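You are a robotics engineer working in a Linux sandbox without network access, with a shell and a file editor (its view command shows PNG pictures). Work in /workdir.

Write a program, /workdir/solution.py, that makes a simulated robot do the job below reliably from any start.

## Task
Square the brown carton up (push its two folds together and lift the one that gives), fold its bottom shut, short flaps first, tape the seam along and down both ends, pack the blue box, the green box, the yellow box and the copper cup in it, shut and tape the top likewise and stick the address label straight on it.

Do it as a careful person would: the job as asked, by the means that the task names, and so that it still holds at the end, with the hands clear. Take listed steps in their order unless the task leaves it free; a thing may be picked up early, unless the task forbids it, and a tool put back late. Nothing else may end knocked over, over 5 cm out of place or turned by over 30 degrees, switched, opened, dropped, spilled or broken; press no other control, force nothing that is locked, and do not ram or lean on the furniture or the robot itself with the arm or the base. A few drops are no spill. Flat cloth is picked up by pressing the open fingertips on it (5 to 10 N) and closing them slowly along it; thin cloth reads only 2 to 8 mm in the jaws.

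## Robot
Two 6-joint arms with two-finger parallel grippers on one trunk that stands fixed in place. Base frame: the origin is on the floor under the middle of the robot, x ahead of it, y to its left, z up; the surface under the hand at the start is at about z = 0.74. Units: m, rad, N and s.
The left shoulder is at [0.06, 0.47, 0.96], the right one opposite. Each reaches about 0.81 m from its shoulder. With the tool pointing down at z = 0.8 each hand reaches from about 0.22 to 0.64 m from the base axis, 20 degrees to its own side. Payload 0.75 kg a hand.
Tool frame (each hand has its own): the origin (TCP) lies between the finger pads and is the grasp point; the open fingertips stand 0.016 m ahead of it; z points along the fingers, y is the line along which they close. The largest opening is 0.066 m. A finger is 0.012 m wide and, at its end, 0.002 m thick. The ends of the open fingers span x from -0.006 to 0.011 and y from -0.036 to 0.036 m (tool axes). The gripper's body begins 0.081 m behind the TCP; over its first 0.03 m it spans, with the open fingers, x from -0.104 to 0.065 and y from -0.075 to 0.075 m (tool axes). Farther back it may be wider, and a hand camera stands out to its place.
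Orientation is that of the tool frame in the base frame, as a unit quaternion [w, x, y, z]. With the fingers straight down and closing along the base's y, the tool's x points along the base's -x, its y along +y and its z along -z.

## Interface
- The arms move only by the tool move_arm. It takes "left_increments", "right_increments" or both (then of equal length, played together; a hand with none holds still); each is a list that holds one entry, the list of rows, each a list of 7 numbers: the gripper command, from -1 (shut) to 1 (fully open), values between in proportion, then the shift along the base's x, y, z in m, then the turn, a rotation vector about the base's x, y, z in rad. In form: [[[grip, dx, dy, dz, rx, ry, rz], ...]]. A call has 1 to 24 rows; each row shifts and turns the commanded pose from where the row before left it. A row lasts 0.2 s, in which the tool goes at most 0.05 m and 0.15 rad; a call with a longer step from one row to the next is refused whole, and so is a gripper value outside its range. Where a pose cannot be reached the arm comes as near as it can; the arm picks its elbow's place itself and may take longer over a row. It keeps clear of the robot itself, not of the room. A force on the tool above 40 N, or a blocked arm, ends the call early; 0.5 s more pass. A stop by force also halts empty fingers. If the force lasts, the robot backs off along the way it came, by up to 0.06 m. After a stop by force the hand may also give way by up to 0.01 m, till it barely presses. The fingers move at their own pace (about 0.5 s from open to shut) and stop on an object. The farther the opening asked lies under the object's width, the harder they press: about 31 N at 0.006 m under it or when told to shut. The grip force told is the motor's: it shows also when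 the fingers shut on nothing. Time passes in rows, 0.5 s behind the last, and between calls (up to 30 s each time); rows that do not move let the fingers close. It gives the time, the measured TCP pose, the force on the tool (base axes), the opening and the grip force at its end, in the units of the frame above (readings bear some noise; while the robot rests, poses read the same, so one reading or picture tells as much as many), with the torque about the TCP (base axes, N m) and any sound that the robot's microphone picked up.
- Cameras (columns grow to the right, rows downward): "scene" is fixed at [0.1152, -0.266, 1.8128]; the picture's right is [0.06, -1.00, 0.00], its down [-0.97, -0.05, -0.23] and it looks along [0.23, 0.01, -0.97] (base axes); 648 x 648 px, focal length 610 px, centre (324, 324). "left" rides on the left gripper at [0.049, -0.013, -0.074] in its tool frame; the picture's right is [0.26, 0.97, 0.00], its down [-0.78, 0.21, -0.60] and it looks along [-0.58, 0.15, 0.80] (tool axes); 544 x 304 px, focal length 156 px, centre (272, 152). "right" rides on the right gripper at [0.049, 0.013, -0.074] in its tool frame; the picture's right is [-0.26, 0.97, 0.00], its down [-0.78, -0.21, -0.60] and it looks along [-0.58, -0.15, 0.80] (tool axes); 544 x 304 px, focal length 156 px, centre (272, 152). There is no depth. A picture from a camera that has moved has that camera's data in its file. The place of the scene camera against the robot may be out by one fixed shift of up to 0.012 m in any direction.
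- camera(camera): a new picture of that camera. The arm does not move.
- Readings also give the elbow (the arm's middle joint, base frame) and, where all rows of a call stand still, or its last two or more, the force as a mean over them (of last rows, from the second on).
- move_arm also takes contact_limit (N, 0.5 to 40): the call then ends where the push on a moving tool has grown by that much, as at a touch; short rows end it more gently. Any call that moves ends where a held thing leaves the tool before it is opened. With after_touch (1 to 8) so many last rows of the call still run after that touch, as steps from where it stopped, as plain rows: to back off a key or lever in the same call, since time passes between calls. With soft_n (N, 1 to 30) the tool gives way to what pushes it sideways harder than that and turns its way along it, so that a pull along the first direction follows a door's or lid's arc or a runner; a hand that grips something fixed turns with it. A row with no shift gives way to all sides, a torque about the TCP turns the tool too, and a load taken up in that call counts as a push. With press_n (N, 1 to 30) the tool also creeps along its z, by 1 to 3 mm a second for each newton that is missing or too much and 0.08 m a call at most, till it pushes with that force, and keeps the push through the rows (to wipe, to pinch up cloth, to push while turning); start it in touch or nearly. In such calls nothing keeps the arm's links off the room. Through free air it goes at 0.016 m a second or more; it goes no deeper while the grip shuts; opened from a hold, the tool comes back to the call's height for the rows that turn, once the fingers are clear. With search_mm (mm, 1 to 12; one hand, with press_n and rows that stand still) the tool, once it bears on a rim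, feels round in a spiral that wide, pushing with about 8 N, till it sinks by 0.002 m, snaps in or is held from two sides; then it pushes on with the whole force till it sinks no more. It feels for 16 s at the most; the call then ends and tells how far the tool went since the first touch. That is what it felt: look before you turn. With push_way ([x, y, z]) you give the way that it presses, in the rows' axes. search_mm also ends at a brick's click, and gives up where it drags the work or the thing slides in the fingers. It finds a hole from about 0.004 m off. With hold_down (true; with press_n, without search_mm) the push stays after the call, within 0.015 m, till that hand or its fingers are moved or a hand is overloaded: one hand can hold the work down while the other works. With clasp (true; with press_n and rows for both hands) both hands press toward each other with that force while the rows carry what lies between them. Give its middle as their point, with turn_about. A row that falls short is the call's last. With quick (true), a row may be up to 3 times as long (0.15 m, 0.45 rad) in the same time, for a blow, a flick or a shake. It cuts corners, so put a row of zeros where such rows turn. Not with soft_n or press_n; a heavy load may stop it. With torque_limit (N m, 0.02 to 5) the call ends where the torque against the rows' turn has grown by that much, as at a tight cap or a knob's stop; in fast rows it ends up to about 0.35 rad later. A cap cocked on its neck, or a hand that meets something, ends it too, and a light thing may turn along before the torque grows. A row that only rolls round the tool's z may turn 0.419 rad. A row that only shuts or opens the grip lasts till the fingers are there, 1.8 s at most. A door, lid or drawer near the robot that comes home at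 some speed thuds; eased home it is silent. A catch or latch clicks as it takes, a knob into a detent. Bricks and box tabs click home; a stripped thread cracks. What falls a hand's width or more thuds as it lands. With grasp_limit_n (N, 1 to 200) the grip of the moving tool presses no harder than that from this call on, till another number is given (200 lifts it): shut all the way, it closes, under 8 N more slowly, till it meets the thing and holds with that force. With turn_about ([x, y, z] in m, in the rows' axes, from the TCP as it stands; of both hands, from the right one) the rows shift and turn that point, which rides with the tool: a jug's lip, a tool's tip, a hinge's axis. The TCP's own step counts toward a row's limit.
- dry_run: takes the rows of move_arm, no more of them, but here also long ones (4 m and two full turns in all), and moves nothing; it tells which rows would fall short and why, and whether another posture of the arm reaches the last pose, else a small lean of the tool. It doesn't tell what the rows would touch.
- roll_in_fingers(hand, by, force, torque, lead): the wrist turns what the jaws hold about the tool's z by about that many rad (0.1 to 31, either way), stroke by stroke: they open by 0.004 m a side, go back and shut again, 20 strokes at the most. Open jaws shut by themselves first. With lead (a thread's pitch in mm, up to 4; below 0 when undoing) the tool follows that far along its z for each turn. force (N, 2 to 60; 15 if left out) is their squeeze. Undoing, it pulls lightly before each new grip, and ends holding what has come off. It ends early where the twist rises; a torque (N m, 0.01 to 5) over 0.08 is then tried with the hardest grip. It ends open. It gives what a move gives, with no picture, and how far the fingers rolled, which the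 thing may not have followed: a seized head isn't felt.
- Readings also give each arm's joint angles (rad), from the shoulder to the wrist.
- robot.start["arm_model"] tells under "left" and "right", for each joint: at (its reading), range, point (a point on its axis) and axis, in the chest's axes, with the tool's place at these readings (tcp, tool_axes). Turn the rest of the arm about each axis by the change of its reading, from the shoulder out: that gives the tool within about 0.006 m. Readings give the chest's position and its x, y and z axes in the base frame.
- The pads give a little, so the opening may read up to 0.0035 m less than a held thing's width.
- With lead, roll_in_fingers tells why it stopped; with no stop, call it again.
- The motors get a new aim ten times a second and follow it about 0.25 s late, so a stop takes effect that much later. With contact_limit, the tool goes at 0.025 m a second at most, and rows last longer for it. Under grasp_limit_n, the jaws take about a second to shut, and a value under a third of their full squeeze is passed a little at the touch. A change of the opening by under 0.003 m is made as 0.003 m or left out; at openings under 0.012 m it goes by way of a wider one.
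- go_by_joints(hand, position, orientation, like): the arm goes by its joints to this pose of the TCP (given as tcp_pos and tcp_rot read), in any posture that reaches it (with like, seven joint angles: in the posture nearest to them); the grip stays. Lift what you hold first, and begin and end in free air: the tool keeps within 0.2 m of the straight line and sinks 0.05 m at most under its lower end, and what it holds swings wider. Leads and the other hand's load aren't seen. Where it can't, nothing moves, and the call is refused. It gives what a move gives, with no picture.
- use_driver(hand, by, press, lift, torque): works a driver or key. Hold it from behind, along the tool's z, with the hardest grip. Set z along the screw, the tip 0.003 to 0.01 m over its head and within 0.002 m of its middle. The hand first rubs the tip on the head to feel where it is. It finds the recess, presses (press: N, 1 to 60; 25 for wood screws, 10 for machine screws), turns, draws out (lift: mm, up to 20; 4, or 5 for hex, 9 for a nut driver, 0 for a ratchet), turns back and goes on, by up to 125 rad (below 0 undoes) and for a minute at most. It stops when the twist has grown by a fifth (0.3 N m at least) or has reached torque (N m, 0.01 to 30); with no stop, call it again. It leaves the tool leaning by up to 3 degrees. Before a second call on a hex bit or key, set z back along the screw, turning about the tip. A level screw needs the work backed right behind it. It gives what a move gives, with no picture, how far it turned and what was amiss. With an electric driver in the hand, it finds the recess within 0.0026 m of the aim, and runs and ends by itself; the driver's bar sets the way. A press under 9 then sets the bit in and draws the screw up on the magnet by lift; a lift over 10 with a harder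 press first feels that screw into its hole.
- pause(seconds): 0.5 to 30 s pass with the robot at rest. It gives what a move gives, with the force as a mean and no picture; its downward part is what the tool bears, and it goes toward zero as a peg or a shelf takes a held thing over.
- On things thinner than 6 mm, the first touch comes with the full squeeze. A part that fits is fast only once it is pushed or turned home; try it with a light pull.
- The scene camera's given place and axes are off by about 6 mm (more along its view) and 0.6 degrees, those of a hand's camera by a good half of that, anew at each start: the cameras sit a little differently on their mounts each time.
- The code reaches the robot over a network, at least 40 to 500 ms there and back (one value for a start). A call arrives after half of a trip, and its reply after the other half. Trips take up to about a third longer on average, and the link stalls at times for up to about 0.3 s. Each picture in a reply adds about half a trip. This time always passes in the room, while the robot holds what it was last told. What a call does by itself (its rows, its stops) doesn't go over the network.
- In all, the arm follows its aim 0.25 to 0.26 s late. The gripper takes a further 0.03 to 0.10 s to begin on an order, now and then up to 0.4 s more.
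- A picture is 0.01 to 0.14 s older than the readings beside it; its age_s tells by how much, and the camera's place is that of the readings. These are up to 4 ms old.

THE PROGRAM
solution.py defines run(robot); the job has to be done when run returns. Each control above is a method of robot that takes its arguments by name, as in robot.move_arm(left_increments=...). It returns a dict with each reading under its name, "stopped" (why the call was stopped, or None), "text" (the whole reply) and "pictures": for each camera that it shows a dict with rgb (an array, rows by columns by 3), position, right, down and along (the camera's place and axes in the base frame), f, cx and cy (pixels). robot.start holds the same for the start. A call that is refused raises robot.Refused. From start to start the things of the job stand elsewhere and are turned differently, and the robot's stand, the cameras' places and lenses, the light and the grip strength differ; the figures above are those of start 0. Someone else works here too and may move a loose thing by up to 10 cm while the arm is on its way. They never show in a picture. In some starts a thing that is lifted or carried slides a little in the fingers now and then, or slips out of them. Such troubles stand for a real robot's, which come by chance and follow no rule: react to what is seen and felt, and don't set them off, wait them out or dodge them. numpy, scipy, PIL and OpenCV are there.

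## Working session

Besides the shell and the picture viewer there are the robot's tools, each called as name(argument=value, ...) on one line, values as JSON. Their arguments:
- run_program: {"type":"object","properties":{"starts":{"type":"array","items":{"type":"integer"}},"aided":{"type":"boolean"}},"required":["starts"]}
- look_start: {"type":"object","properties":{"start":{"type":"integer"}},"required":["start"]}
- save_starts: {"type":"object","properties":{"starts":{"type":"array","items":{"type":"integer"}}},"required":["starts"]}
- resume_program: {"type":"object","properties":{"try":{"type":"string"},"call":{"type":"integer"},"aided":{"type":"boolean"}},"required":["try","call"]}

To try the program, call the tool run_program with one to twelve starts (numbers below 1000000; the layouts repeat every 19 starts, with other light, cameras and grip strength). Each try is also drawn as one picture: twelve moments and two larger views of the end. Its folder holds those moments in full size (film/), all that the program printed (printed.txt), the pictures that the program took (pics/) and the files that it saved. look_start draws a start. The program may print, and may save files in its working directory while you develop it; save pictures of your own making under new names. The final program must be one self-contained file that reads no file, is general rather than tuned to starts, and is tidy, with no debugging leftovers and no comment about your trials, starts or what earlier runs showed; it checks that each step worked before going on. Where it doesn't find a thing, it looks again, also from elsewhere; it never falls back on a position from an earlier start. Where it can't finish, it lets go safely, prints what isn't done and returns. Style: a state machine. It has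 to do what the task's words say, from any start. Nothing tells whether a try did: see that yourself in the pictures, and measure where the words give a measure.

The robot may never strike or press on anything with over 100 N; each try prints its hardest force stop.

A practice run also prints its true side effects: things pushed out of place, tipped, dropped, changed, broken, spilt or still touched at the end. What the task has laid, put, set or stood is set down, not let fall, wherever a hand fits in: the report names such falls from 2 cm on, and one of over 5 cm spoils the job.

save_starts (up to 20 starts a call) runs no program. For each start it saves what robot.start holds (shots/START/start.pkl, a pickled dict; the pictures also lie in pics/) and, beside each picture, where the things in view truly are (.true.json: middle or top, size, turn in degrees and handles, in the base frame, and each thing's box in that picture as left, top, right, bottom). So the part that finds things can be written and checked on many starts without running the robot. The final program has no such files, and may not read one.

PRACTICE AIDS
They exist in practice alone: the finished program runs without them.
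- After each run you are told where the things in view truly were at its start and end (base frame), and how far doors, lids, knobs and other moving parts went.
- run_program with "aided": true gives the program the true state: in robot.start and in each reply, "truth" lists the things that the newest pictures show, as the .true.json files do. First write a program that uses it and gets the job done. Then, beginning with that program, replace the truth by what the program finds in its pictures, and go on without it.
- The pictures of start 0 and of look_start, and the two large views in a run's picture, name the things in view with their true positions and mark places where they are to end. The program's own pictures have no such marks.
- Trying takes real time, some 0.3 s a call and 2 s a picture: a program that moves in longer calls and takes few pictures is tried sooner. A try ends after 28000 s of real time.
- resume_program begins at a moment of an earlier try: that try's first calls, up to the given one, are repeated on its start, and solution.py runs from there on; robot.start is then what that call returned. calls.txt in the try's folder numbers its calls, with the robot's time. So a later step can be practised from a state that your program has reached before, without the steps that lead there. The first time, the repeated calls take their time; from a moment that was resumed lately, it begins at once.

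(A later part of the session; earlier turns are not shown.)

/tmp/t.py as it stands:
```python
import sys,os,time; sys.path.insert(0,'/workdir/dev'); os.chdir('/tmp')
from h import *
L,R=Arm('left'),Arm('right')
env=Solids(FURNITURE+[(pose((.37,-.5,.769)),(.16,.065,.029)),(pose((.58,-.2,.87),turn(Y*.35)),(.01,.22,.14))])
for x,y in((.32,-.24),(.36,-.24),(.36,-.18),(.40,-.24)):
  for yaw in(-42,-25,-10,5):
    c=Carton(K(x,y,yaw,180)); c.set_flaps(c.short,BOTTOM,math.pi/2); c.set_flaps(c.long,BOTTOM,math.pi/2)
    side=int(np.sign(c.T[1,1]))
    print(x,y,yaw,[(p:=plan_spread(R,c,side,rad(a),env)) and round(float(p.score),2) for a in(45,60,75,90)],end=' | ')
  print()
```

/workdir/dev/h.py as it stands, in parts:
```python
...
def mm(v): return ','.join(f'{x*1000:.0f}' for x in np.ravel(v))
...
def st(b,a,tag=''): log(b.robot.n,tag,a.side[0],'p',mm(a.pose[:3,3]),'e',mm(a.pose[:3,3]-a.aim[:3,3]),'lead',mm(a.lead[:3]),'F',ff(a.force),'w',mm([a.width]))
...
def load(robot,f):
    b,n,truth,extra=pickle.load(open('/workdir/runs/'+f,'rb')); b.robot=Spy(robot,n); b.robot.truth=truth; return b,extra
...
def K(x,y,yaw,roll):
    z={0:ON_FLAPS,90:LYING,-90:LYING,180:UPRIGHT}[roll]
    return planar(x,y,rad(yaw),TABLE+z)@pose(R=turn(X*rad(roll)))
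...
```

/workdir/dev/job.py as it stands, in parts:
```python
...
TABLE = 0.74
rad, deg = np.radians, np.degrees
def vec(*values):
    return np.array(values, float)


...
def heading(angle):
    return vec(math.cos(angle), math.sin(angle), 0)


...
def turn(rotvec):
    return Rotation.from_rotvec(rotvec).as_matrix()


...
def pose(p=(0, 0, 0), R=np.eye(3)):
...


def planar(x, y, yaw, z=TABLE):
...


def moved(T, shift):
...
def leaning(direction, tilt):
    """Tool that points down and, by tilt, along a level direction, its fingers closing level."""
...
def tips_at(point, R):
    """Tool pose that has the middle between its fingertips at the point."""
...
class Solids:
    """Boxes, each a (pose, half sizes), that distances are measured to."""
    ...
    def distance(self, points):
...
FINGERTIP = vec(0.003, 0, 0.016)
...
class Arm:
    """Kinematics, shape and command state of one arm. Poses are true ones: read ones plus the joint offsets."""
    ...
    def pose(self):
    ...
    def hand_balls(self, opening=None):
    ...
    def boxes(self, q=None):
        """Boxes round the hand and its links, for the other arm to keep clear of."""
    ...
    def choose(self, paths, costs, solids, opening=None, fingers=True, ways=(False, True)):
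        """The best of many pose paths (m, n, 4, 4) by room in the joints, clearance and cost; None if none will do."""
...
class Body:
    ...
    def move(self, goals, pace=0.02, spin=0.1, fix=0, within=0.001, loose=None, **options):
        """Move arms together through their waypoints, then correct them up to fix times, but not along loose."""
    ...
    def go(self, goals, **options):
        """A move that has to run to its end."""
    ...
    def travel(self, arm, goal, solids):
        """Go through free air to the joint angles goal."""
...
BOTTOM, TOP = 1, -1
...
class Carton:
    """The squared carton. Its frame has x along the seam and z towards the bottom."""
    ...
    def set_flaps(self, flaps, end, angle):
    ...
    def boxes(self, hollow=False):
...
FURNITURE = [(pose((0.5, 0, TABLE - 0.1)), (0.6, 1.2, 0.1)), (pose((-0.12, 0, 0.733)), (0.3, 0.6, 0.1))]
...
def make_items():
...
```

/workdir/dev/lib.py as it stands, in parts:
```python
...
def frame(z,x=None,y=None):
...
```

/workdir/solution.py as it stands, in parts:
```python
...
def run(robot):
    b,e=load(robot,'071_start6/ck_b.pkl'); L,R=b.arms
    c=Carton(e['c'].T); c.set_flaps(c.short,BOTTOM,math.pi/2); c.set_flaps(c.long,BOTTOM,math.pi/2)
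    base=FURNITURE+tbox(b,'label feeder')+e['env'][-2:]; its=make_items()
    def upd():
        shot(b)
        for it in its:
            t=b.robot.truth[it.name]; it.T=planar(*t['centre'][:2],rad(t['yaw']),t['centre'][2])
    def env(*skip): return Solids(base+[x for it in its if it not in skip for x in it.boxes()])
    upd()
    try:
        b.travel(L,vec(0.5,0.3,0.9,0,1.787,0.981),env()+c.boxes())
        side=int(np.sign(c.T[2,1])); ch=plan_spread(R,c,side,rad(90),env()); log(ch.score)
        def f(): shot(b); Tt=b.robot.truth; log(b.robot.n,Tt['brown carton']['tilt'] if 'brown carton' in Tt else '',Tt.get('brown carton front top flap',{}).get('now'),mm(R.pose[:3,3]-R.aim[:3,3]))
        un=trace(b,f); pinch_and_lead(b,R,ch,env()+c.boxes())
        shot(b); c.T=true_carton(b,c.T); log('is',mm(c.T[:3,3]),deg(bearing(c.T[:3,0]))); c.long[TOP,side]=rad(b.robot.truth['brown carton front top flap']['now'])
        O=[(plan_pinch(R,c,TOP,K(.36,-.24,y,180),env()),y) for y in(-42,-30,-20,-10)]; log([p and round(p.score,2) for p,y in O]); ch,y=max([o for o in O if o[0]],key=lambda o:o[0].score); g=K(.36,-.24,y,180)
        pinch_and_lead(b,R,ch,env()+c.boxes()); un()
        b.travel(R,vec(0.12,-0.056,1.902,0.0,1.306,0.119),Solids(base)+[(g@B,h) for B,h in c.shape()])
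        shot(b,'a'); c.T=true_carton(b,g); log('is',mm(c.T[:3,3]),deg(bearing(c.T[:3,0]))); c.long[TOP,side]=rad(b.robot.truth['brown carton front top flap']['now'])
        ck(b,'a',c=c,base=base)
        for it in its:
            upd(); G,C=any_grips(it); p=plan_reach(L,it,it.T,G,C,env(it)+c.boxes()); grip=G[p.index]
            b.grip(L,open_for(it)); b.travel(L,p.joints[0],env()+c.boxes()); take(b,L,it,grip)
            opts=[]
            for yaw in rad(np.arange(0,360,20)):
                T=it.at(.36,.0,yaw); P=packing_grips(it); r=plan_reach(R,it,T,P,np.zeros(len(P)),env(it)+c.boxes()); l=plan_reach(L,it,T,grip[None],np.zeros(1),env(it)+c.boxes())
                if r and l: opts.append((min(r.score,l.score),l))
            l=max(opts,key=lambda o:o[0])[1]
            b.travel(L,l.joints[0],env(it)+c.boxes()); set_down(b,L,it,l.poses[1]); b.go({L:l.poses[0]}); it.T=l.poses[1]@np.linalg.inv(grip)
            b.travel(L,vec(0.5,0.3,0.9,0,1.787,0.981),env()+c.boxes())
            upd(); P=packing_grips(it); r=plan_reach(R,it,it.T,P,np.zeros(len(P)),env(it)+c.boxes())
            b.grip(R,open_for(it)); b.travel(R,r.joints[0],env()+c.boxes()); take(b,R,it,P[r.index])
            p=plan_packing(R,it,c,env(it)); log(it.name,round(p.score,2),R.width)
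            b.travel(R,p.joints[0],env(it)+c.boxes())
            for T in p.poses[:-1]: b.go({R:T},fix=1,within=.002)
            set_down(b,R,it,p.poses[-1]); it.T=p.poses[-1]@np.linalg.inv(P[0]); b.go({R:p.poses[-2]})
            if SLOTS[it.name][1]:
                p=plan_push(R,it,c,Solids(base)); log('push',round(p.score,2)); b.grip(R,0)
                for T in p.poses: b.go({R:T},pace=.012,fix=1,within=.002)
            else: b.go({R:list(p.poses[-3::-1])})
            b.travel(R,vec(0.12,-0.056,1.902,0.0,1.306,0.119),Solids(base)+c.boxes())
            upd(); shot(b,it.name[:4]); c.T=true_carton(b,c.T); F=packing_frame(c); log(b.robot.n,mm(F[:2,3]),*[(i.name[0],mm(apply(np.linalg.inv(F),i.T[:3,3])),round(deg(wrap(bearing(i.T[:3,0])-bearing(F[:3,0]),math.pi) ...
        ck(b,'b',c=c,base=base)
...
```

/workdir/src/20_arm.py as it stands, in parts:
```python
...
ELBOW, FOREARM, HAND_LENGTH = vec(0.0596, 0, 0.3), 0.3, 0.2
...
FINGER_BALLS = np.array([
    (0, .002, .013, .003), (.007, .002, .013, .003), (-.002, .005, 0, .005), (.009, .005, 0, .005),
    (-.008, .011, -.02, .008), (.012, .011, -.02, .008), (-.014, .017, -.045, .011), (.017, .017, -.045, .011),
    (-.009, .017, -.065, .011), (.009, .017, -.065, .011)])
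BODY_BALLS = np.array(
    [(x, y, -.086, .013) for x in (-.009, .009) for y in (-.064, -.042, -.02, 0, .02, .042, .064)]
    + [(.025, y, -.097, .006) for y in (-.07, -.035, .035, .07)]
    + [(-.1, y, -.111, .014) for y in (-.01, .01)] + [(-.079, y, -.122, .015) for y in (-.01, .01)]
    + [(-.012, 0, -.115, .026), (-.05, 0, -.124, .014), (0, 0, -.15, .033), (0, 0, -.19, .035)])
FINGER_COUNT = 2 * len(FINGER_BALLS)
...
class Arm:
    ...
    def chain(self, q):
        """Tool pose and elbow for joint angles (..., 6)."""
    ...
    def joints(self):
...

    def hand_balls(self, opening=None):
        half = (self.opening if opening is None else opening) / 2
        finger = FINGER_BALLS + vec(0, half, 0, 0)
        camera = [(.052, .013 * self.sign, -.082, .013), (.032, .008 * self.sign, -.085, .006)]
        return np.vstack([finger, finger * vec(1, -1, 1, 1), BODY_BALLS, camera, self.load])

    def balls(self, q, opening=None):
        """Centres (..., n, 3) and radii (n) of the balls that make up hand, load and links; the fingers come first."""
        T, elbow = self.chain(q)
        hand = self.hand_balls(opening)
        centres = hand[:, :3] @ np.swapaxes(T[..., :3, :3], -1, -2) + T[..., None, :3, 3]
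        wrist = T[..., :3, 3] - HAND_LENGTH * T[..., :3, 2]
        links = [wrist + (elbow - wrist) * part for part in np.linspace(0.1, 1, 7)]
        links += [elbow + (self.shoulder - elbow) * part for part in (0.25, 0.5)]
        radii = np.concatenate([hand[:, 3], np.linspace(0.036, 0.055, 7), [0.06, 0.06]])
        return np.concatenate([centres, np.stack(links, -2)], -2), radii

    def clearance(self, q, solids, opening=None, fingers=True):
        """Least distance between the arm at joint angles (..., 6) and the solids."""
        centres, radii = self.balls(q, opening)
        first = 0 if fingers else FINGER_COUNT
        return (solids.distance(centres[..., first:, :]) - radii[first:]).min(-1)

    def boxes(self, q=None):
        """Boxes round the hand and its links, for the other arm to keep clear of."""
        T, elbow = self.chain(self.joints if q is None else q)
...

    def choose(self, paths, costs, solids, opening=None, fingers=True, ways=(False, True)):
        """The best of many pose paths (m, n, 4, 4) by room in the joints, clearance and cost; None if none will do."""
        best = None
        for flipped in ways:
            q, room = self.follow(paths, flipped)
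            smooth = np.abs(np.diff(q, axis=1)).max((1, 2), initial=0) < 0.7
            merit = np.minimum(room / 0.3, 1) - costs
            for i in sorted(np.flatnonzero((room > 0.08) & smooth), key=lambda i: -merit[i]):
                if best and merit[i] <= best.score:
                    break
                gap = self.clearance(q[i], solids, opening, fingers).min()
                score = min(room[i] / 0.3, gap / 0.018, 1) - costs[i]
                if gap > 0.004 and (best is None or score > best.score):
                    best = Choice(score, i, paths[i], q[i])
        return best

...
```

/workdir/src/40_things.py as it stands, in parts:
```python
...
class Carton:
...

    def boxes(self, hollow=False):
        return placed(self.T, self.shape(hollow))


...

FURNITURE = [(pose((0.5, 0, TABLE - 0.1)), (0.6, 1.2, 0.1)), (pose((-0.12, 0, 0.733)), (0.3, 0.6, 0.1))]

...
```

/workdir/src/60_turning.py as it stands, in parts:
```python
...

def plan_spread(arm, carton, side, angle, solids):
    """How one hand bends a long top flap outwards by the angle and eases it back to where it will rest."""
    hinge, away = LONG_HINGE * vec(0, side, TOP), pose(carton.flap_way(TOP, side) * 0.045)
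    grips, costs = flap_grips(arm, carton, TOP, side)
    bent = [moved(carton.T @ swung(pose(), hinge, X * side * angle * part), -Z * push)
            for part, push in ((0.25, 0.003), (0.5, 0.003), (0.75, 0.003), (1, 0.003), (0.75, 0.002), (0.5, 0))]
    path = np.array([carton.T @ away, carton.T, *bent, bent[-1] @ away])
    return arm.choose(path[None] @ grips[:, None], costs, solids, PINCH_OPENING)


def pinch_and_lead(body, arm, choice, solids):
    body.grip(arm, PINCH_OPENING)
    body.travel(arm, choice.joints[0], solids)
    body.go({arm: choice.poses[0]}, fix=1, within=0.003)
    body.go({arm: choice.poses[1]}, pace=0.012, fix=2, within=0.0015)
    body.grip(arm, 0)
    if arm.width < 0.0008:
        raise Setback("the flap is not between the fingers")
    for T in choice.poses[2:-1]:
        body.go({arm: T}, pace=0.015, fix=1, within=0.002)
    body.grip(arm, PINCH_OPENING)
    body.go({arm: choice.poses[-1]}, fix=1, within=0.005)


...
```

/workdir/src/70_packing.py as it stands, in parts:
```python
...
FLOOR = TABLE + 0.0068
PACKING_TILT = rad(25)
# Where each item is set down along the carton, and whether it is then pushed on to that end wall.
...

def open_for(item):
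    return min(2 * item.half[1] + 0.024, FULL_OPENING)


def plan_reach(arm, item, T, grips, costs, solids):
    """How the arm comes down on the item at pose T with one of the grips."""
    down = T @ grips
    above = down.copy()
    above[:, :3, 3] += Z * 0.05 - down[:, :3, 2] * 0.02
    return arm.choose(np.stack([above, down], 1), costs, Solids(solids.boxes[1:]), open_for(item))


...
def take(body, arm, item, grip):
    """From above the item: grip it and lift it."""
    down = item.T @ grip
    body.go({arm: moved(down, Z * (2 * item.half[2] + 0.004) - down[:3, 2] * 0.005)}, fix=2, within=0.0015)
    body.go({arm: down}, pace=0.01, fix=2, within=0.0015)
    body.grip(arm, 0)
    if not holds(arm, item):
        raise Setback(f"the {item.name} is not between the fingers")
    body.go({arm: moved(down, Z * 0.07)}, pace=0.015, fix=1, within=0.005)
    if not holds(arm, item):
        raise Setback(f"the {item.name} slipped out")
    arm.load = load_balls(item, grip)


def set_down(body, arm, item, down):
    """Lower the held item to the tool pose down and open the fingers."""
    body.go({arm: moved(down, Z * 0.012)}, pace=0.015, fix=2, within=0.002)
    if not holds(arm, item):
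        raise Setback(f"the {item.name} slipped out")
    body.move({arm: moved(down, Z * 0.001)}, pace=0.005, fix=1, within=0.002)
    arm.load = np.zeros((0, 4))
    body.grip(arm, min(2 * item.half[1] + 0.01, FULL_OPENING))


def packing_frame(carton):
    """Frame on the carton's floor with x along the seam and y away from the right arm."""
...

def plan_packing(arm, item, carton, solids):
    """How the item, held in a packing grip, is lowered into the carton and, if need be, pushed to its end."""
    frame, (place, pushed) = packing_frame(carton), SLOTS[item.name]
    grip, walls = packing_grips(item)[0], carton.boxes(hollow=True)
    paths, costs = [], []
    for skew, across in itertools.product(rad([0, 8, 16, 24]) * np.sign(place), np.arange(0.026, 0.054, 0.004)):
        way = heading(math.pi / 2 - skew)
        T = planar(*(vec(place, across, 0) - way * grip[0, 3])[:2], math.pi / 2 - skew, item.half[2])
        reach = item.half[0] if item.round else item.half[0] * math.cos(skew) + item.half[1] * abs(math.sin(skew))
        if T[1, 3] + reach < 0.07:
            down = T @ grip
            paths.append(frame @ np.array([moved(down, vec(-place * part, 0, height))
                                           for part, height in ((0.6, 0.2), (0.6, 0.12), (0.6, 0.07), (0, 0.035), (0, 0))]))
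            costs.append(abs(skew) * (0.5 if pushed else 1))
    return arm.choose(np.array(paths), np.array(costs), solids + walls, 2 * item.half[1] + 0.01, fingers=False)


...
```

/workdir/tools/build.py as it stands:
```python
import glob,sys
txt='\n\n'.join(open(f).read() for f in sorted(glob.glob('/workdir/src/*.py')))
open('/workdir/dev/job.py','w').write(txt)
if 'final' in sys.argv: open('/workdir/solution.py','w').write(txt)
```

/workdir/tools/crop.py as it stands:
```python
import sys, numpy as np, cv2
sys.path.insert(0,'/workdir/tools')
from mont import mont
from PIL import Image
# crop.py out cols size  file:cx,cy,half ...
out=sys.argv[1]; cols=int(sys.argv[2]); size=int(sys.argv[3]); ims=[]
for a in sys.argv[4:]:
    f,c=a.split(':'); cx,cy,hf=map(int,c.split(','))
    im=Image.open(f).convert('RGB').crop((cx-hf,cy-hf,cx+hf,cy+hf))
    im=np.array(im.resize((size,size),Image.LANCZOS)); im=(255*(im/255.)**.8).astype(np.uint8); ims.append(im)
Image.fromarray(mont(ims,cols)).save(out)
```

```bash
cd /workdir; cd $(ls -d runs/*|tail -1); cut -c1-220 log.txt; tail -3 printed.txt; python3 ../../tools/crop.py /workdir/view/a.png 2 400 p_a.png:450,300,200 p_copp.png:450,300,200
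```

```text
0.8429203673205103
569 180 5.9 -2,-0,-0
572 180 5.9 -0,1,-0
576 180 -7.9 -0,2,-2
579 175 -13.3 2,0,-1
582 165 -7.6 2,-0,4
  ! 583 move_arm stopped in row 4 (right hand): the held thing left the tool; the commanded pose is now the []
584 180 0.5 0,0,0
SETBACK a move was stopped
585  c(484,-188,895)y-69t180 kbf(531,-169,780)=90 ktf(402,-220,742)=1 kw(484,-188,742)=90 fbf(532,-169,857)=90 ftf(402,-221,895)=0 ltf(364,-115,818)=0 lw(443,-84,818)=90 rtf(446,-323,819)=0 rw(525,-292,818)=90Traceback (most recent call last):
  File "/workdir/runs/073_start6/../../tools/crop.py", line 9, in <module>
    im=Image.open(f).convert('RGB').crop((cx-hf,cy-hf,cx+hf,cy+hf))
       ~~~~~~~~~~^^^
    fp = builtins.open(filename, "rb")
FileNotFoundError: [Errno 2] No such file or directory: 'p_a.png'
```

```bash
cd /workdir
python3 - <<'E'
s=open('/tmp/t.py').read()
open('/tmp/t2.py','w').write('''
import sys,os,time; sys.path.insert(0,'/workdir/dev'); os.chdir('/tmp')
from h import *
R=Arm('right')
c=Carton(planar(0,0,0,.792)@pose(R=turn(X*math.pi))); S=Solids(c.boxes(True)[:4]+c.boxes(True)[8:])
hand=np.vstack([R.hand_balls(.04),[(0,0,-.17,.034),(0,0,-.13,.03)]])
U,N=np.meshgrid(np.arange(-.1,.101,.004),np.arange(-.02,.065,.002),indexing='ij')
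for psi,side in [(p,0) for p in(-60,-45,-30,-15,0,15,30,45,60)]+[(0,15),(0,25),(15,15)]:
    print(psi,side,end=': ')
    for tip in(.016,.026,.036,.046):
      res=[]
      for tilt in range(10,50,5):
        w=heading(rad(90-psi)); Rm=turn(-w*rad(side))@leaning(w,rad(tilt))
        cc=(hand[:,:3]-FINGERTIP)@Rm.T
        P=np.stack([U,N,np.full_like(U,.7468+tip)],-1)
        g=(S.distance(P[:,:,None]+cc)-hand[:,3]).min(-1); ok=g>.003
        res.append((int(ok.sum()),round(g.max()*1e3),tilt,mm([U[ok].min(),U[ok].max(),N[ok].min(),N[ok].max()]) if ok.any() else ''))
      r=max(res); print(f'g{r[1]} t{r[2]} {r[3]}',end=' | ')
    print()
''')
E
python3 /tmp/t2.py
```

```text
-60 0: g-1 t40  | g-1 t40  | g-1 t40  | g-1 t40  | 
-45 0: g3 t35 -80,-8,44,44 | g4 t30 -76,-4,38,42 | g5 t40 -84,-12,48,52 | g5 t40 -84,-12,48,52 | 
-30 0: g-1 t30  | g4 t30 -56,0,38,40 | g6 t20 -48,8,22,46 | g7 t10 -40,20,6,30 | 
-15 0: g-4 t15  | g2 t30  | g10 t25 -40,16,28,60 | g14 t15 -36,20,16,50 | 
0 0: g-2 t15  | g3 t30 -28,28,60,62 | g8 t20 -28,28,22,62 | g15 t15 -28,28,14,60 | 
15 0: g-3 t20  | g2 t30  | g10 t25 -16,40,24,60 | g14 t15 -20,36,10,50 | 
30 0: g-1 t30  | g4 t30 0,56,38,40 | g6 t20 -8,48,22,46 | g7 t10 -20,40,6,30 | 
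45 0: g3 t35 8,80,44,44 | g4 t30 4,76,38,42 | g5 t40 12,84,48,52 | g5 t40 12,84,48,52 | 
60 0: g-1 t40  | g-1 t40  | g-1 t40  | g-1 t40  | 
0 15: g-2 t15  | g-2 t30  | g5 t30 -8,52,46,64 | g10 t20 -4,56,22,64 | 
0 25: g-2 t15  | g-2 t15  | g-2 t15  | g4 t30 4,72,58,62 | 
15 15: g-4 t20  | g-2 t35  | g5 t30 8,68,32,52 | g10 t20 8,64,10,52 | 
```

```bash
cd /workdir
python3 - <<'E'
s=open('src/60_turning.py').read()
a=s.index('def plan_spread'); b=s.index('def pinch_and_lead'); s=s[:a]+s[b:]
open('src/60_turning.py','w').write(s)
s=open('src/70_packing.py').read()
a=s.index('PACKING_TILT'); b=s.index('def open_for')
s=s[:a]+'''# The hand fits into the carton only leaning, and with its fingertips no lower than this over the floor.
PACKING_TILT, PACKING_HEIGHT, PACKING_ACROSS = rad(23), 0.037, 0.038
# Places along the carton: where an item goes down, how far it sweeps the one before it aside, and where it stays.
SLOTS = {"green box": (-0.03, -0.034, -0.034), "yellow box": (0.034, -0.04, 0.034),
         "blue box": (-0.018, 0.04, 0.036), "copper cup": (-0.022, -0.022, -0.022)}


def azimuths(item):
    return rad(np.arange(0, 360, 20)) if item.round else (0, math.pi)


def packing_grips(item):
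    """Tool poses in the item's frame. A box is held by one end, so that the other can reach down to the floor."""
    point, pitch = vec(0, 0, item.half[2] - 0.009), 0.0
    if not item.round:
        point = vec(item.half[0] * 0.62, 0, item.half[2] - 0.012)
        along, up = point[[0, 2]] + item.half[[0, 2]]
        pitch = math.asin(PACKING_HEIGHT / math.hypot(along, up)) - math.atan2(up, along)
    return np.array([planar(0, 0, azimuth, 0) @ tips_at(point, leaning(X, PACKING_TILT - pitch)) for azimuth in azimuths(item)])


def any_grips(item):
    """Tool poses in the item's frame that take it by its middle, and their costs."""
    grips, costs = [], []
    for azimuth, tilt, roll, flip in itertools.product(azimuths(item), rad([0, 15, 30, 45]),
                                                       rad([0] if item.round else [0, -10, 10]), (0, math.pi)):
        way = heading(azimuth)
        height = max(item.half[2] - 0.024, 0.008 + 0.007 * math.sin(tilt) + 0.03 * abs(roll) - item.half[2])
        grips.append(tips_at(way * 0.008 * math.sin(tilt) + Z * height, turn(way * roll) @ leaning(way, tilt) @ turn(Z * flip)))
        costs.append(0.3 * tilt + 2 * abs(roll))
    return np.array(grips), np.array(costs)


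'''+s[b:]
a=s.index('def plan_packing')
s=s[:a]+'''def plan_packing(arm, item, carton, solids):
    """How the item, held in a packing grip, is lowered into the carton, makes room there and comes to its place."""
    frame, (enter, sweep, rest) = packing_frame(carton), SLOTS[item.name]

    def tool(along, height):
        skew = np.clip(abs(along) - 0.022, 0, 0.018) * np.sign(along) * rad(16) / 0.018
        point = vec(along, PACKING_ACROSS - 0.25 * max(height - 0.06, 0), PACKING_HEIGHT + height)
        return frame @ tips_at(point, leaning(heading(math.pi / 2 - skew), PACKING_TILT))

    path = [tool(enter / 3, 0.165), tool(enter / 3, 0.045), tool(enter, 0.038), tool(enter, 0.005),
            tool(sweep, 0.005), tool(rest, 0.004), tool(rest, 0), tool(rest / 2, 0.045), tool(0, 0.165)]
    return arm.choose(np.array([path]), np.zeros(1), solids)
'''
s=s.replace('''    body.go({arm: moved(down, Z * 0.012)}, pace=0.015, fix=2, within=0.002)
    if not holds''','''    if not holds''').replace("body.move({arm: moved(down, Z * 0.001)}, pace=0.005, fix=1, within=0.002)","body.move({arm: down}, pace=0.005, fix=1, within=0.002)")
open('src/70_packing.py','w').write(s)
s=open('solution.py').read()
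a=s.index("    b,e=load"); b=s.index("    base=")
s=s[:a]+"    b,e=load(robot,'071_start6/ck_c.pkl'); L,R=b.arms\n    c=Carton(e['c'].T); c.set_flaps(c.short,BOTTOM,math.pi/2); c.set_flaps(c.long,BOTTOM,math.pi/2)\n"+s[b:]
a=s.index("        side=int"); b=s.index("        for it in its:\n            upd(); G")
s=s[:a]+"        b.travel(R,vec(0.12,-0.056,1.902,0.0,1.306,0.119),env()+c.boxes())\n"+s[b:]
s=s.replace("set_down(b,L,it,l.poses[1])","b.go({L:moved(l.poses[1],Z*.012)},fix=2,within=.002); set_down(b,L,it,l.poses[1])")
a=s.index("            for T in p.poses[:-1]"); b=s.index("            b.travel(R,vec(0.12,-0.056,1.902,0.0,1.306,0.119),Solids(base)")
s=s[:a]+'''            for T in p.poses[:6]: b.go({R:T},pace=.012,fix=2,within=.002)
            st(b,R); set_down(b,R,it,p.poses[6]); st(b,R); b.go({R:list(p.poses[7:])})
'''+s[b:]
open('solution.py','w').write(s)
E
python3 tools/build.py
```

```text
(no output)
```

resume_program(try="071_start6", call=607, aided=true)

```text
start 6: the program crashed; ended at 741 s after 37 calls; force stops 0; side effects: spares seals is still touched; picture: runs/074_start6/film.png
truly, at the start (base frame, m): brown carton middle [0.404, -0.076, 0.742], turned -85.0 degrees; blue box middle [0.508, 0.161, 0.756], turned -2.0 degrees; brown carton inside top [0.359, -0.08, 0.818], turned -85.0 degrees; green box middle [0.279, 0.096, 0.754], turned -139.0 degrees; yellow box middle [0.394, 0.172, 0.752], turned 152.0 degrees; copper cup middle [0.222, 0.193, 0.761], turned -90.0 degrees; address label middle [0.4, 0.306, 0.815], turned -93.0 degrees; brown carton left bottom flap middle [0.316, -0.048, 0.748], turned to 0.0 degrees (shut 90.0, open 0.0); brown carton front bottom flap middle [0.315, -0.084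, 0.742], turned to 0.0 degrees (shut 90.0, open 0.0); brown carton left wall middle [0.401, -0.041, 0.748], turned to 2.0 degrees (shut 90.0, open 0.0); label feeder middle [0.426, 0.305, 0.777], turned -93.0 degrees; brown carton back bottom flap middle [0.328, -0.233, 0.751], turned to 0.0 degrees (shut 90.0, open 0.0); brown carton back wall middle [0.416, -0.225, 0.751], turned to 178.0 degrees (shut 90.0, open 0.0); brown carton left top flap middle [0.486, -0.034, 0.748], turned to 0.0 degrees (shut 90.0, open 0.0); brown carton front top flap middle [0.492, -0.069, 0.742], turned to 0.0 degrees (shut 90.0, open 0.0); brown carton back top flap middle [0.505, -0.218, 0.751], turned to 0.0 degrees (shut 90.0, open 0.0)
truly, at the end (base frame, m): brown carton middle [0.404, -0.199, 0.792], turned -42.0 degrees; blue box middle [0.508, 0.161, 0.756], turned -2.0 degrees; brown carton inside top [0.353, -0.256, 0.748], turned -42.0 degrees; green box middle [0.361, 0.008, 0.826], turned 99.0 degrees; yellow box middle [0.394, 0.172, 0.752], turned 152.0 degrees; copper cup middle [0.222, 0.193, 0.761], turned -90.0 degrees; address label middle [0.4, 0.306, 0.815], turned -93.0 degrees; brown carton left top flap middle [0.27, -0.182, 0.877], turned to 1.2 degrees (shut 90.0, open 0.0); brown carton front top flap middle [0.402, -0.201, 0.881], turned to 4.8 degrees (shut 90.0, open 0.0); brown carton left wall middle [0.27, -0.181, 0.792], turned to 90.0 degrees (shut 90.0, open 0.0); brown carton front bottom flap middle [0.379, -0.228, 0.742], turned to 90.0 degrees (shut 90.0, open 0.0); brown carton back bottom flap middle [0.327, -0.285, 0.742], turned to 89.9 degrees (shut 90.0, open 0.0); brown carton back top flap middle [0.301, -0.313, 0.881], turned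 to -0.5 degrees (shut 90.0, open 0.0); brown carton back wall middle [0.301, -0.313, 0.793], turned to 90.0 degrees (shut 90.0, open 0.0); brown carton right bottom flap middle [0.407, -0.305, 0.746], turned to 89.7 degrees (shut 90.0, open 0.0); label feeder middle [0.426, 0.305, 0.777], turned -93.0 degrees
truly, parts that move: brown carton left bottom flap turns from 90 (shut) to 0 (open) degrees: 0 at the start, 0 to 0 on the way, 0 at the end; brown carton front bottom flap turns from 90 (shut) to 0 (open) degrees: 0 at the start, 0 to 90.1 on the way, 90 at the end; brown carton left wall turns from 90 (shut) to 0 (open) degrees: 2 at the start, 2 to 90 on the way, 90 at the end; brown carton back bottom flap turns from 90 (shut) to 0 (open) degrees: 0 at the start, 0 to 90.1 on the way, 89.9 at the end; brown carton back wall turns from 90 (shut) to 0 (open) degrees: 178 at the start, 90 to 178 on the way, 90 at the end; brown carton left top flap turns from 90 (shut) to 0 (open) degrees: 0 at the start, 0 to 1.5 on the way, 1.2 at the end; brown carton front top flap turns from 90 (shut) to 0 (open) degrees: 0 at the start, -17 to 21.3 on the way, 4.8 at the end; brown carton back top flap turns from 90 (shut) to 0 (open) degrees: 0 at the start, -0.5 to 1.4 on the way, -0.5 at the end
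Traceback (most recent call last):
  File "solution.py", line 28, in run
    p=plan_packing(R,it,c,env(it)); log(it.name,round(p.score,2),R.width)
                                                      ^^^^^^^
AttributeError: 'NoneType' object has no attribute 'score'
```

```bash
cd /workdir; cd $(ls -d runs/*|tail -1); cut -c1-220 log.txt; tail -3 printed.txt; python3 ../../tools/crop.py /workdir/view/a.png 4 300 $(for f in gree yell blue copp; do [ -f p_$f.png ] && echo p_$f.png:490,320,120; done)
```

```text
    p=plan_packing(R,it,c,env(it)); log(it.name,round(p.score,2),R.width)
                                                      ^^^^^^^
AttributeError: 'NoneType' object has no attribute 'score'Traceback (most recent call last):
  File "/workdir/runs/074_start6/../../tools/crop.py", line 11, in <module>
    Image.fromarray(mont(ims,cols)).save(out)
                    ~~~~^^^^^^^^^^
  File "/workdir/tools/mont.py", line 5, in mont
    h=max(i.shape[0] for i in ims); w=max(i.shape[1] for i in ims)
ValueError: max() iterable argument is empty
```

```bash
cd /workdir; python3 - <<'E'
s=open('src/20_arm.py').read()
a=s.index('    def hand_balls'); b=s.index('    def boxes')
s=s[:a]+'''    def hand_balls(self, opening=None):
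        half = (self.opening if opening is None else opening) / 2
        finger = FINGER_BALLS + vec(0, half, 0, 0)
        camera = [(.052, .013 * self.sign, -.082, .013), (.032, .008 * self.sign, -.085, .006)]
        return np.vstack([finger, finger * vec(1, -1, 1, 1), BODY_BALLS, camera])

    def balls(self, q, opening=None, loaded=True):
        """Centres (..., n, 3) and radii (n) of the balls that make up hand, load and links; the fingers come first."""
        T, elbow = self.chain(q)
        hand = np.vstack([self.hand_balls(opening), self.load if loaded else self.load[:0]])
        centres = hand[:, :3] @ np.swapaxes(T[..., :3, :3], -1, -2) + T[..., None, :3, 3]
        wrist = T[..., :3, 3] - HAND_LENGTH * T[..., :3, 2]
        links = [wrist + (elbow - wrist) * part for part in np.linspace(0.1, 1, 7)]
        links += [elbow + (self.shoulder - elbow) * part for part in (0.25, 0.5)]
        radii = np.concatenate([hand[:, 3], np.linspace(0.036, 0.055, 7), [0.06, 0.06]])
        return np.concatenate([centres, np.stack(links, -2)], -2), radii

    def clearance(self, q, solids, opening=None, loaded=True):
        """Least distance between the arm at joint angles (..., 6) and the solids or the table; fingers may come closer."""
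        centres, radii = self.balls(q, opening, loaded)
        height = centres[..., 2] - TABLE
        height[..., :FINGER_COUNT] += 0.012
        return (np.minimum(solids.distance(centres), height) - radii).min(-1)

'''+s[b:]
s=s.replace("opening=None, fingers=True, ways=","opening=None, ways=").replace("self.clearance(q[i], solids, opening, fingers)","self.clearance(q[i], solids, opening, loaded=False)")
open('src/20_arm.py','w').write(s)
s=open('src/40_things.py').read()
s=s.replace("FURNITURE = [(pose((0.5, 0, TABLE - 0.1)), (0.6, 1.2, 0.1)), (pose((-0.12, 0, 0.733)), (0.3, 0.6, 0.1))]","ROBOT_PLATE = (pose((-0.12, 0, 0.733)), (0.3, 0.6, 0.1))")
open('src/40_things.py','w').write(s)
s=open('src/70_packing.py').read().replace("Solids(solids.boxes[1:])","solids"); open('src/70_packing.py','w').write(s)
open('dev/h.py','a').write("FURNITURE=[ROBOT_PLATE]\n")
E
python3 tools/build.py
```

```text
(no output)
```

resume_program(try="071_start6", call=607, aided=true)

```text
start 6: the program crashed; ended at 814 s after 101 calls; force stops 0; side effects: spares wicks is still touched; picture: runs/075_start6/film.png
truly, at the start (base frame, m): brown carton middle [0.404, -0.076, 0.742], turned -85.0 degrees; blue box middle [0.508, 0.161, 0.756], turned -2.0 degrees; brown carton inside top [0.359, -0.08, 0.818], turned -85.0 degrees; green box middle [0.279, 0.096, 0.754], turned -139.0 degrees; yellow box middle [0.394, 0.172, 0.752], turned 152.0 degrees; copper cup middle [0.222, 0.193, 0.761], turned -90.0 degrees; address label middle [0.4, 0.306, 0.815], turned -93.0 degrees; brown carton left bottom flap middle [0.316, -0.048, 0.748], turned to 0.0 degrees (shut 90.0, open 0.0); brown carton front bottom flap middle [0.315, -0.084, 0.742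], turned to 0.0 degrees (shut 90.0, open 0.0); brown carton left wall middle [0.401, -0.041, 0.748], turned to 2.0 degrees (shut 90.0, open 0.0); label feeder middle [0.426, 0.305, 0.777], turned -93.0 degrees; brown carton back bottom flap middle [0.328, -0.233, 0.751], turned to 0.0 degrees (shut 90.0, open 0.0); brown carton back wall middle [0.416, -0.225, 0.751], turned to 178.0 degrees (shut 90.0, open 0.0); brown carton left top flap middle [0.486, -0.034, 0.748], turned to 0.0 degrees (shut 90.0, open 0.0); brown carton front top flap middle [0.492, -0.069, 0.742], turned to 0.0 degrees (shut 90.0, open 0.0); brown carton back top flap middle [0.505, -0.218, 0.751], turned to 0.0 degrees (shut 90.0, open 0.0)
truly, at the end (base frame, m): brown carton middle [0.404, -0.199, 0.792], turned -42.0 degrees; blue box middle [0.508, 0.161, 0.756], turned -2.0 degrees; green box middle [0.352, -0.209, 0.761], turned -119.0 degrees; yellow box middle [0.367, 0.017, 0.824], turned -4.0 degrees; copper cup middle [0.222, 0.193, 0.761], turned -90.0 degrees; address label middle [0.4, 0.306, 0.815], turned -93.0 degrees; brown carton left top flap middle [0.269, -0.181, 0.877], turned to 0.3 degrees (shut 90.0, open 0.0); brown carton left wall middle [0.269, -0.181, 0.792], turned to 90.0 degrees (shut 90.0, open 0.0); brown carton front top flap middle [0.402, -0.201, 0.881], turned to 4.9 degrees (shut 90.0, open 0.0); brown carton left bottom flap middle [0.298, -0.206, 0.746], turned to 89.7 degrees (shut 90.0, open 0.0); brown carton front bottom flap middle [0.378, -0.227, 0.742], turned to 90.0 degrees (shut 90.0, open 0.0); label feeder middle [0.426, 0.305, 0.777], turned -93.0 degrees; brown carton back bottom flap middle [0.326, -0.284, 0.742], turned to 89.9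 degrees (shut 90.0, open 0.0); brown carton back wall middle [0.301, -0.313, 0.793], turned to 90.0 degrees (shut 90.0, open 0.0); brown carton back top flap middle [0.301, -0.313, 0.881], turned to -0.5 degrees (shut 90.0, open 0.0); brown carton right bottom flap middle [0.407, -0.305, 0.746], turned to 89.7 degrees (shut 90.0, open 0.0)
truly, parts that move: brown carton left bottom flap turns from 90 (shut) to 0 (open) degrees: 0 at the start, 0 to 89.7 on the way, 89.7 at the end; brown carton front bottom flap turns from 90 (shut) to 0 (open) degrees: 0 at the start, 0 to 90 on the way, 90 at the end; brown carton left wall turns from 90 (shut) to 0 (open) degrees: 2 at the start, 2 to 90 on the way, 90 at the end; brown carton back bottom flap turns from 90 (shut) to 0 (open) degrees: 0 at the start, 0 to 89.9 on the way, 89.9 at the end; brown carton back wall turns from 90 (shut) to 0 (open) degrees: 178 at the start, 90 to 178 on the way, 90 at the end; brown carton left top flap turns from 90 (shut) to 0 (open) degrees: 0 at the start, 0 to 1.2 on the way, 0.3 at the end; brown carton front top flap turns from 90 (shut) to 0 (open) degrees: 0 at the start, 0 to 4.9 on the way, 4.9 at the end; brown carton back top flap turns from 90 (shut) to 0 (open) degrees: 0 at the start, -0.5 to 0 on the way, -0.5 at the end
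Traceback (most recent call last):
  File "solution.py", line 28, in run
    p=plan_packing(R,it,c,env(it)); log(it.name,round(p.score,2),R.width)
                                                      ^^^^^^^
AttributeError: 'NoneType' object has no attribute 'score'
```

```bash
cd /workdir; cd $(ls -d runs/*|tail -1); cut -c1-220 log.txt; python3 ../../tools/crop.py /workdir/view/a.png 4 300 $(for f in gree yell blue copp; do [ -f p_$f.png ] && echo p_$f.png:490,320,120; done)
```

```text
green box 0.39 0.0498
664  r p 350,-209,802 e -1,-1,-2 lead 5,3,9 F -2,-0,-3 w 50
667  r p 353,-206,803 e 2,2,4 lead 3,3,6 F 2,1,2 w 62
671 352,-256 ('g', '-32,35,14', -77)
```

```bash
cd /workdir; sed -i 's/p=plan_packing(R,it,c,env(it))/p=plan_packing(R,it,c,Solids(base))/' solution.py
```

```text
(no output)
```

resume_program(try="071_start6", call=607, aided=true)

```text
start 6: the program crashed; ended at 810 s after 98 calls; force stops 0; side effects: spares wicks is still touched; picture: runs/076_start6/film.png
truly, at the start (base frame, m): brown carton middle [0.404, -0.076, 0.742], turned -85.0 degrees; blue box middle [0.508, 0.161, 0.756], turned -2.0 degrees; brown carton inside top [0.359, -0.08, 0.818], turned -85.0 degrees; green box middle [0.279, 0.096, 0.754], turned -139.0 degrees; yellow box middle [0.394, 0.172, 0.752], turned 152.0 degrees; copper cup middle [0.222, 0.193, 0.761], turned -90.0 degrees; address label middle [0.4, 0.306, 0.815], turned -93.0 degrees; brown carton left bottom flap middle [0.316, -0.048, 0.748], turned to 0.0 degrees (shut 90.0, open 0.0); brown carton front bottom flap middle [0.315, -0.084, 0.742], turned to 0.0 degrees (shut 90.0, open 0.0); brown carton left wall middle [0.401, -0.041, 0.748], turned to 2.0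 degrees (shut 90.0, open 0.0); label feeder middle [0.426, 0.305, 0.777], turned -93.0 degrees; brown carton back bottom flap middle [0.328, -0.233, 0.751], turned to 0.0 degrees (shut 90.0, open 0.0); brown carton back wall middle [0.416, -0.225, 0.751], turned to 178.0 degrees (shut 90.0, open 0.0); brown carton left top flap middle [0.486, -0.034, 0.748], turned to 0.0 degrees (shut 90.0, open 0.0); brown carton front top flap middle [0.492, -0.069, 0.742], turned to 0.0 degrees (shut 90.0, open 0.0); brown carton back top flap middle [0.505, -0.218, 0.751], turned to 0.0 degrees (shut 90.0, open 0.0)
truly, at the end (base frame, m): brown carton middle [0.403, -0.198, 0.792], turned -42.0 degrees; blue box middle [0.508, 0.161, 0.756], turned -2.0 degrees; green box middle [0.352, -0.208, 0.761], turned -119.0 degrees; yellow box middle [0.366, 0.015, 0.824], turned -5.0 degrees; copper cup middle [0.222, 0.193, 0.761], turned -90.0 degrees; address label middle [0.4, 0.306, 0.815], turned -93.0 degrees; brown carton left top flap middle [0.269, -0.181, 0.877], turned to 0.2 degrees (shut 90.0, open 0.0); brown carton left wall middle [0.269, -0.181, 0.792], turned to 90.0 degrees (shut 90.0, open 0.0); brown carton front top flap middle [0.401, -0.201, 0.881], turned to 4.9 degrees (shut 90.0, open 0.0); brown carton left bottom flap middle [0.297, -0.206, 0.746], turned to 89.7 degrees (shut 90.0, open 0.0); brown carton front bottom flap middle [0.378, -0.227, 0.742], turned to 90.0 degrees (shut 90.0, open 0.0); label feeder middle [0.426, 0.305, 0.777], turned -93.0 degrees; brown carton back bottom flap middle [0.326, -0.284, 0.742], turned to 89.9 degrees (shut 90.0, open 0.0); brown carton back top flap middle [0.3, -0.313, 0.881], turned to -0.5 degrees (shut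 90.0, open 0.0); brown carton back wall middle [0.301, -0.313, 0.793], turned to 90.0 degrees (shut 90.0, open 0.0); brown carton right bottom flap middle [0.407, -0.305, 0.746], turned to 89.7 degrees (shut 90.0, open 0.0)
truly, parts that move: brown carton left bottom flap turns from 90 (shut) to 0 (open) degrees: 0 at the start, 0 to 89.7 on the way, 89.7 at the end; brown carton front bottom flap turns from 90 (shut) to 0 (open) degrees: 0 at the start, 0 to 90 on the way, 90 at the end; brown carton left wall turns from 90 (shut) to 0 (open) degrees: 2 at the start, 2 to 90 on the way, 90 at the end; brown carton back bottom flap turns from 90 (shut) to 0 (open) degrees: 0 at the start, 0 to 89.9 on the way, 89.9 at the end; brown carton back wall turns from 90 (shut) to 0 (open) degrees: 178 at the start, 90 to 178 on the way, 90 at the end; brown carton left top flap turns from 90 (shut) to 0 (open) degrees: 0 at the start, 0 to 1.2 on the way, 0.2 at the end; brown carton front top flap turns from 90 (shut) to 0 (open) degrees: 0 at the start, 0 to 4.9 on the way, 4.9 at the end; brown carton back top flap turns from 90 (shut) to 0 (open) degrees: 0 at the start, -0.5 to 0 on the way, -0.5 at the end
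Traceback (most recent call last):
  File "solution.py", line 28, in run
    p=plan_packing(R,it,c,Solids(base)); log(it.name,round(p.score,2),R.width)
                                                           ^^^^^^^
AttributeError: 'NoneType' object has no attribute 'score'
```

```bash
cd /workdir; cd $(ls -d runs/*|tail -1); cut -c1-220 log.txt; python3 ../../tools/crop.py /workdir/view/a.png 4 300 $(for f in gree yell blue copp; do [ -f p_$f.png ] && echo p_$f.png:490,320,120; done)
```

```text
green box 0.39 0.0498
660  r p 352,-208,803 e 1,0,-1 lead 4,2,5 F -5,-3,0 w 50
663  r p 352,-208,801 e 1,0,1 lead 4,1,3 F -2,-1,3 w 62
667 352,-255 ('g', '-32,35,14', -77)
```

View /workdir/view/a.png

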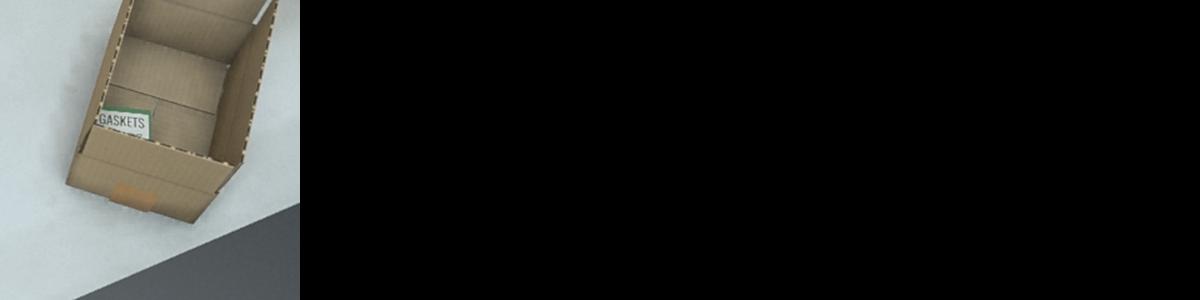

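```bash
cd /workdir; python3 - <<'E'
s=open('src/20_arm.py').read()
s=s.replace("smooth = np.abs(np.diff(q, axis=1)).max((1, 2), initial=0) < 0.7","""turned = np.arccos(np.clip(((paths[:, 1:, :3, :3] * paths[:, :-1, :3, :3]).sum((2, 3)) - 1) / 2, -1, 1))
            smooth = (np.abs(np.diff(q, axis=1)).max(2) - turned).max(1, initial=0) < 0.6""")
open('src/20_arm.py','w').write(s)
E
python3 tools/build.py; cat > /tmp/t.py <<'E'
import sys,os,time; sys.path.insert(0,'/workdir/dev'); os.chdir('/tmp')
from h import *
R=Arm('right')
for x,y,yaw in((.352,-.255,-42),(.36,-.24,-42),(.40,-.2,-42),(.33,-.28,-42)):
  c=Carton(K(x,y,yaw,180)); print([(p:=plan_packing(R,it,c,Solids(FURNITURE))) and round(float(p.score),2) for it in make_items()], p and p.joints[6])
E
python3 /tmp/t.py
```

```text
[0.39, 0.27, None, None] None
[0.45, 0.35, 0.35, 0.32] [ 0.6953  0.3273  2.177   0.23    0.2457 -0.3546]
[0.78, 0.71, 0.71, 0.67] [ 0.7084  0.4502  1.9457  0.1472  0.3508 -0.2574]
[None, None, None, None] None
```

```bash
cd /workdir; cat tools/laypic.py | head -30; python3 tools/laypic.py; ls -t view | head -3; python3 - <<'E'
import json
t=json.load(open('/workdir/shots/6/pics/000_scene.true.json')) if __import__('os').path.exists('/workdir/shots/6/pics/000_scene.true.json') else None
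import glob; print(glob.glob('/workdir/shots/6/**',recursive=True))
E
```

```text
import sys,json,glob; sys.path.insert(0,'/workdir/dev')
from lib import *
S=330; out=[]
def px(p): return (int((.45-p[1])*S*.72),int((.80-p[0])*S*.72))
for s in range(19):
    im=np.full((160,290,3),255,np.uint8); T={}
    for f in glob.glob(f'/workdir/shots/{s}/pics/*.true.json'):
        j=json.load(open(f)); j=j if isinstance(j,list) else j.get('things',j.get('truth'))
        for t in j: T[t['name']]=t
    for y in np.arange(-.6,.45,.2): cv2.line(im,px((.8,y)),px((.1,y)),(225,225,225) if abs(y)>.01 else (160,160,160))
    for x in (.2,.4,.6): cv2.line(im,px((x,.45)),px((x,-.8)),(225,225,225))
    for n,t in T.items():
        col={'blue box':(0,0,255),'green box':(0,160,0),'yellow box':(220,180,0),'copper cup':(200,90,30),'label feeder':(90,90,90),'red tape gun':(255,0,0),'brown carton':(140,90,40)}.get(n)
        if col is None: continue
        c=V(*t['centre']); u=hdir(rad(t['yaw'])); v=np.cross(Z,u); a,b=t['size'][0]/2,t['size'][1]/2
        if n=='brown carton': c=c+u*.075; a,b=.185,.125
        cv2.polylines(im,[np.array([px(c+u*a*i+v*b*j) for i,j in((1,1),(1,-1),(-1,-1),(-1,1))])],True,col,1)
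    for h in SH: cv2.circle(im,px(SH[h]),int(.585*S*.72),(200,200,255))
    cv2.putText(im,str(s),(2,14),0,.5,(0,0,0)); im[-1]=0; im[:,-1]=0; out.append(im)
out.append(out[0]*0)
Image.fromarray(np.vstack([np.hstack(out[i:i+5]) for i in range(0,20,5)])).save('/workdir/view/lay.png')
lay.png
a.png
b.png
['/workdir/shots/6/', '/workdir/shots/6/start.pkl', '/workdir/shots/6/pics', '/workdir/shots/6/pics/000_scene.png', '/workdir/shots/6/pics/000_left.json', '/workdir/shots/6/pics/000_left.png', '/workdir/shots/6/pics/000_scene.json', '/workdir/shots/6/pics/000_scene.true.json', '/workdir/shots/6/pics/000_right.true.json', '/workdir/shots/6/pics/000_right.png', '/workdir/shots/6/pics/000_left.true.json', '/workdir/shots/6/pics/000_right.json']
```

```bash
cd /workdir; python3 tools/mont.py view/a.png 5 0.42 $(for s in $(seq 0 18); do echo shots/$s/pics/000_scene.png; done); python3 -c "
import json
for s in (6,):
  j=json.load(open(f'/workdir/shots/{s}/pics/000_scene.true.json')); j=j if isinstance(j,list) else j.get('things')
  print([ (t['name'],t.get('size')) for t in j if 'carton' not in t['name']])"
```

```text
[('blue box', [0.105, 0.042, 0.032]), ('green box', [0.07, 0.052, 0.028]), ('yellow box', [0.06, 0.036, 0.024]), ('copper cup', [0.052, 0.051, 0.042]), ('address label', [0.076, 0.114, 0.0]), ('label feeder', [0.12, 0.118, 0.075])]
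```

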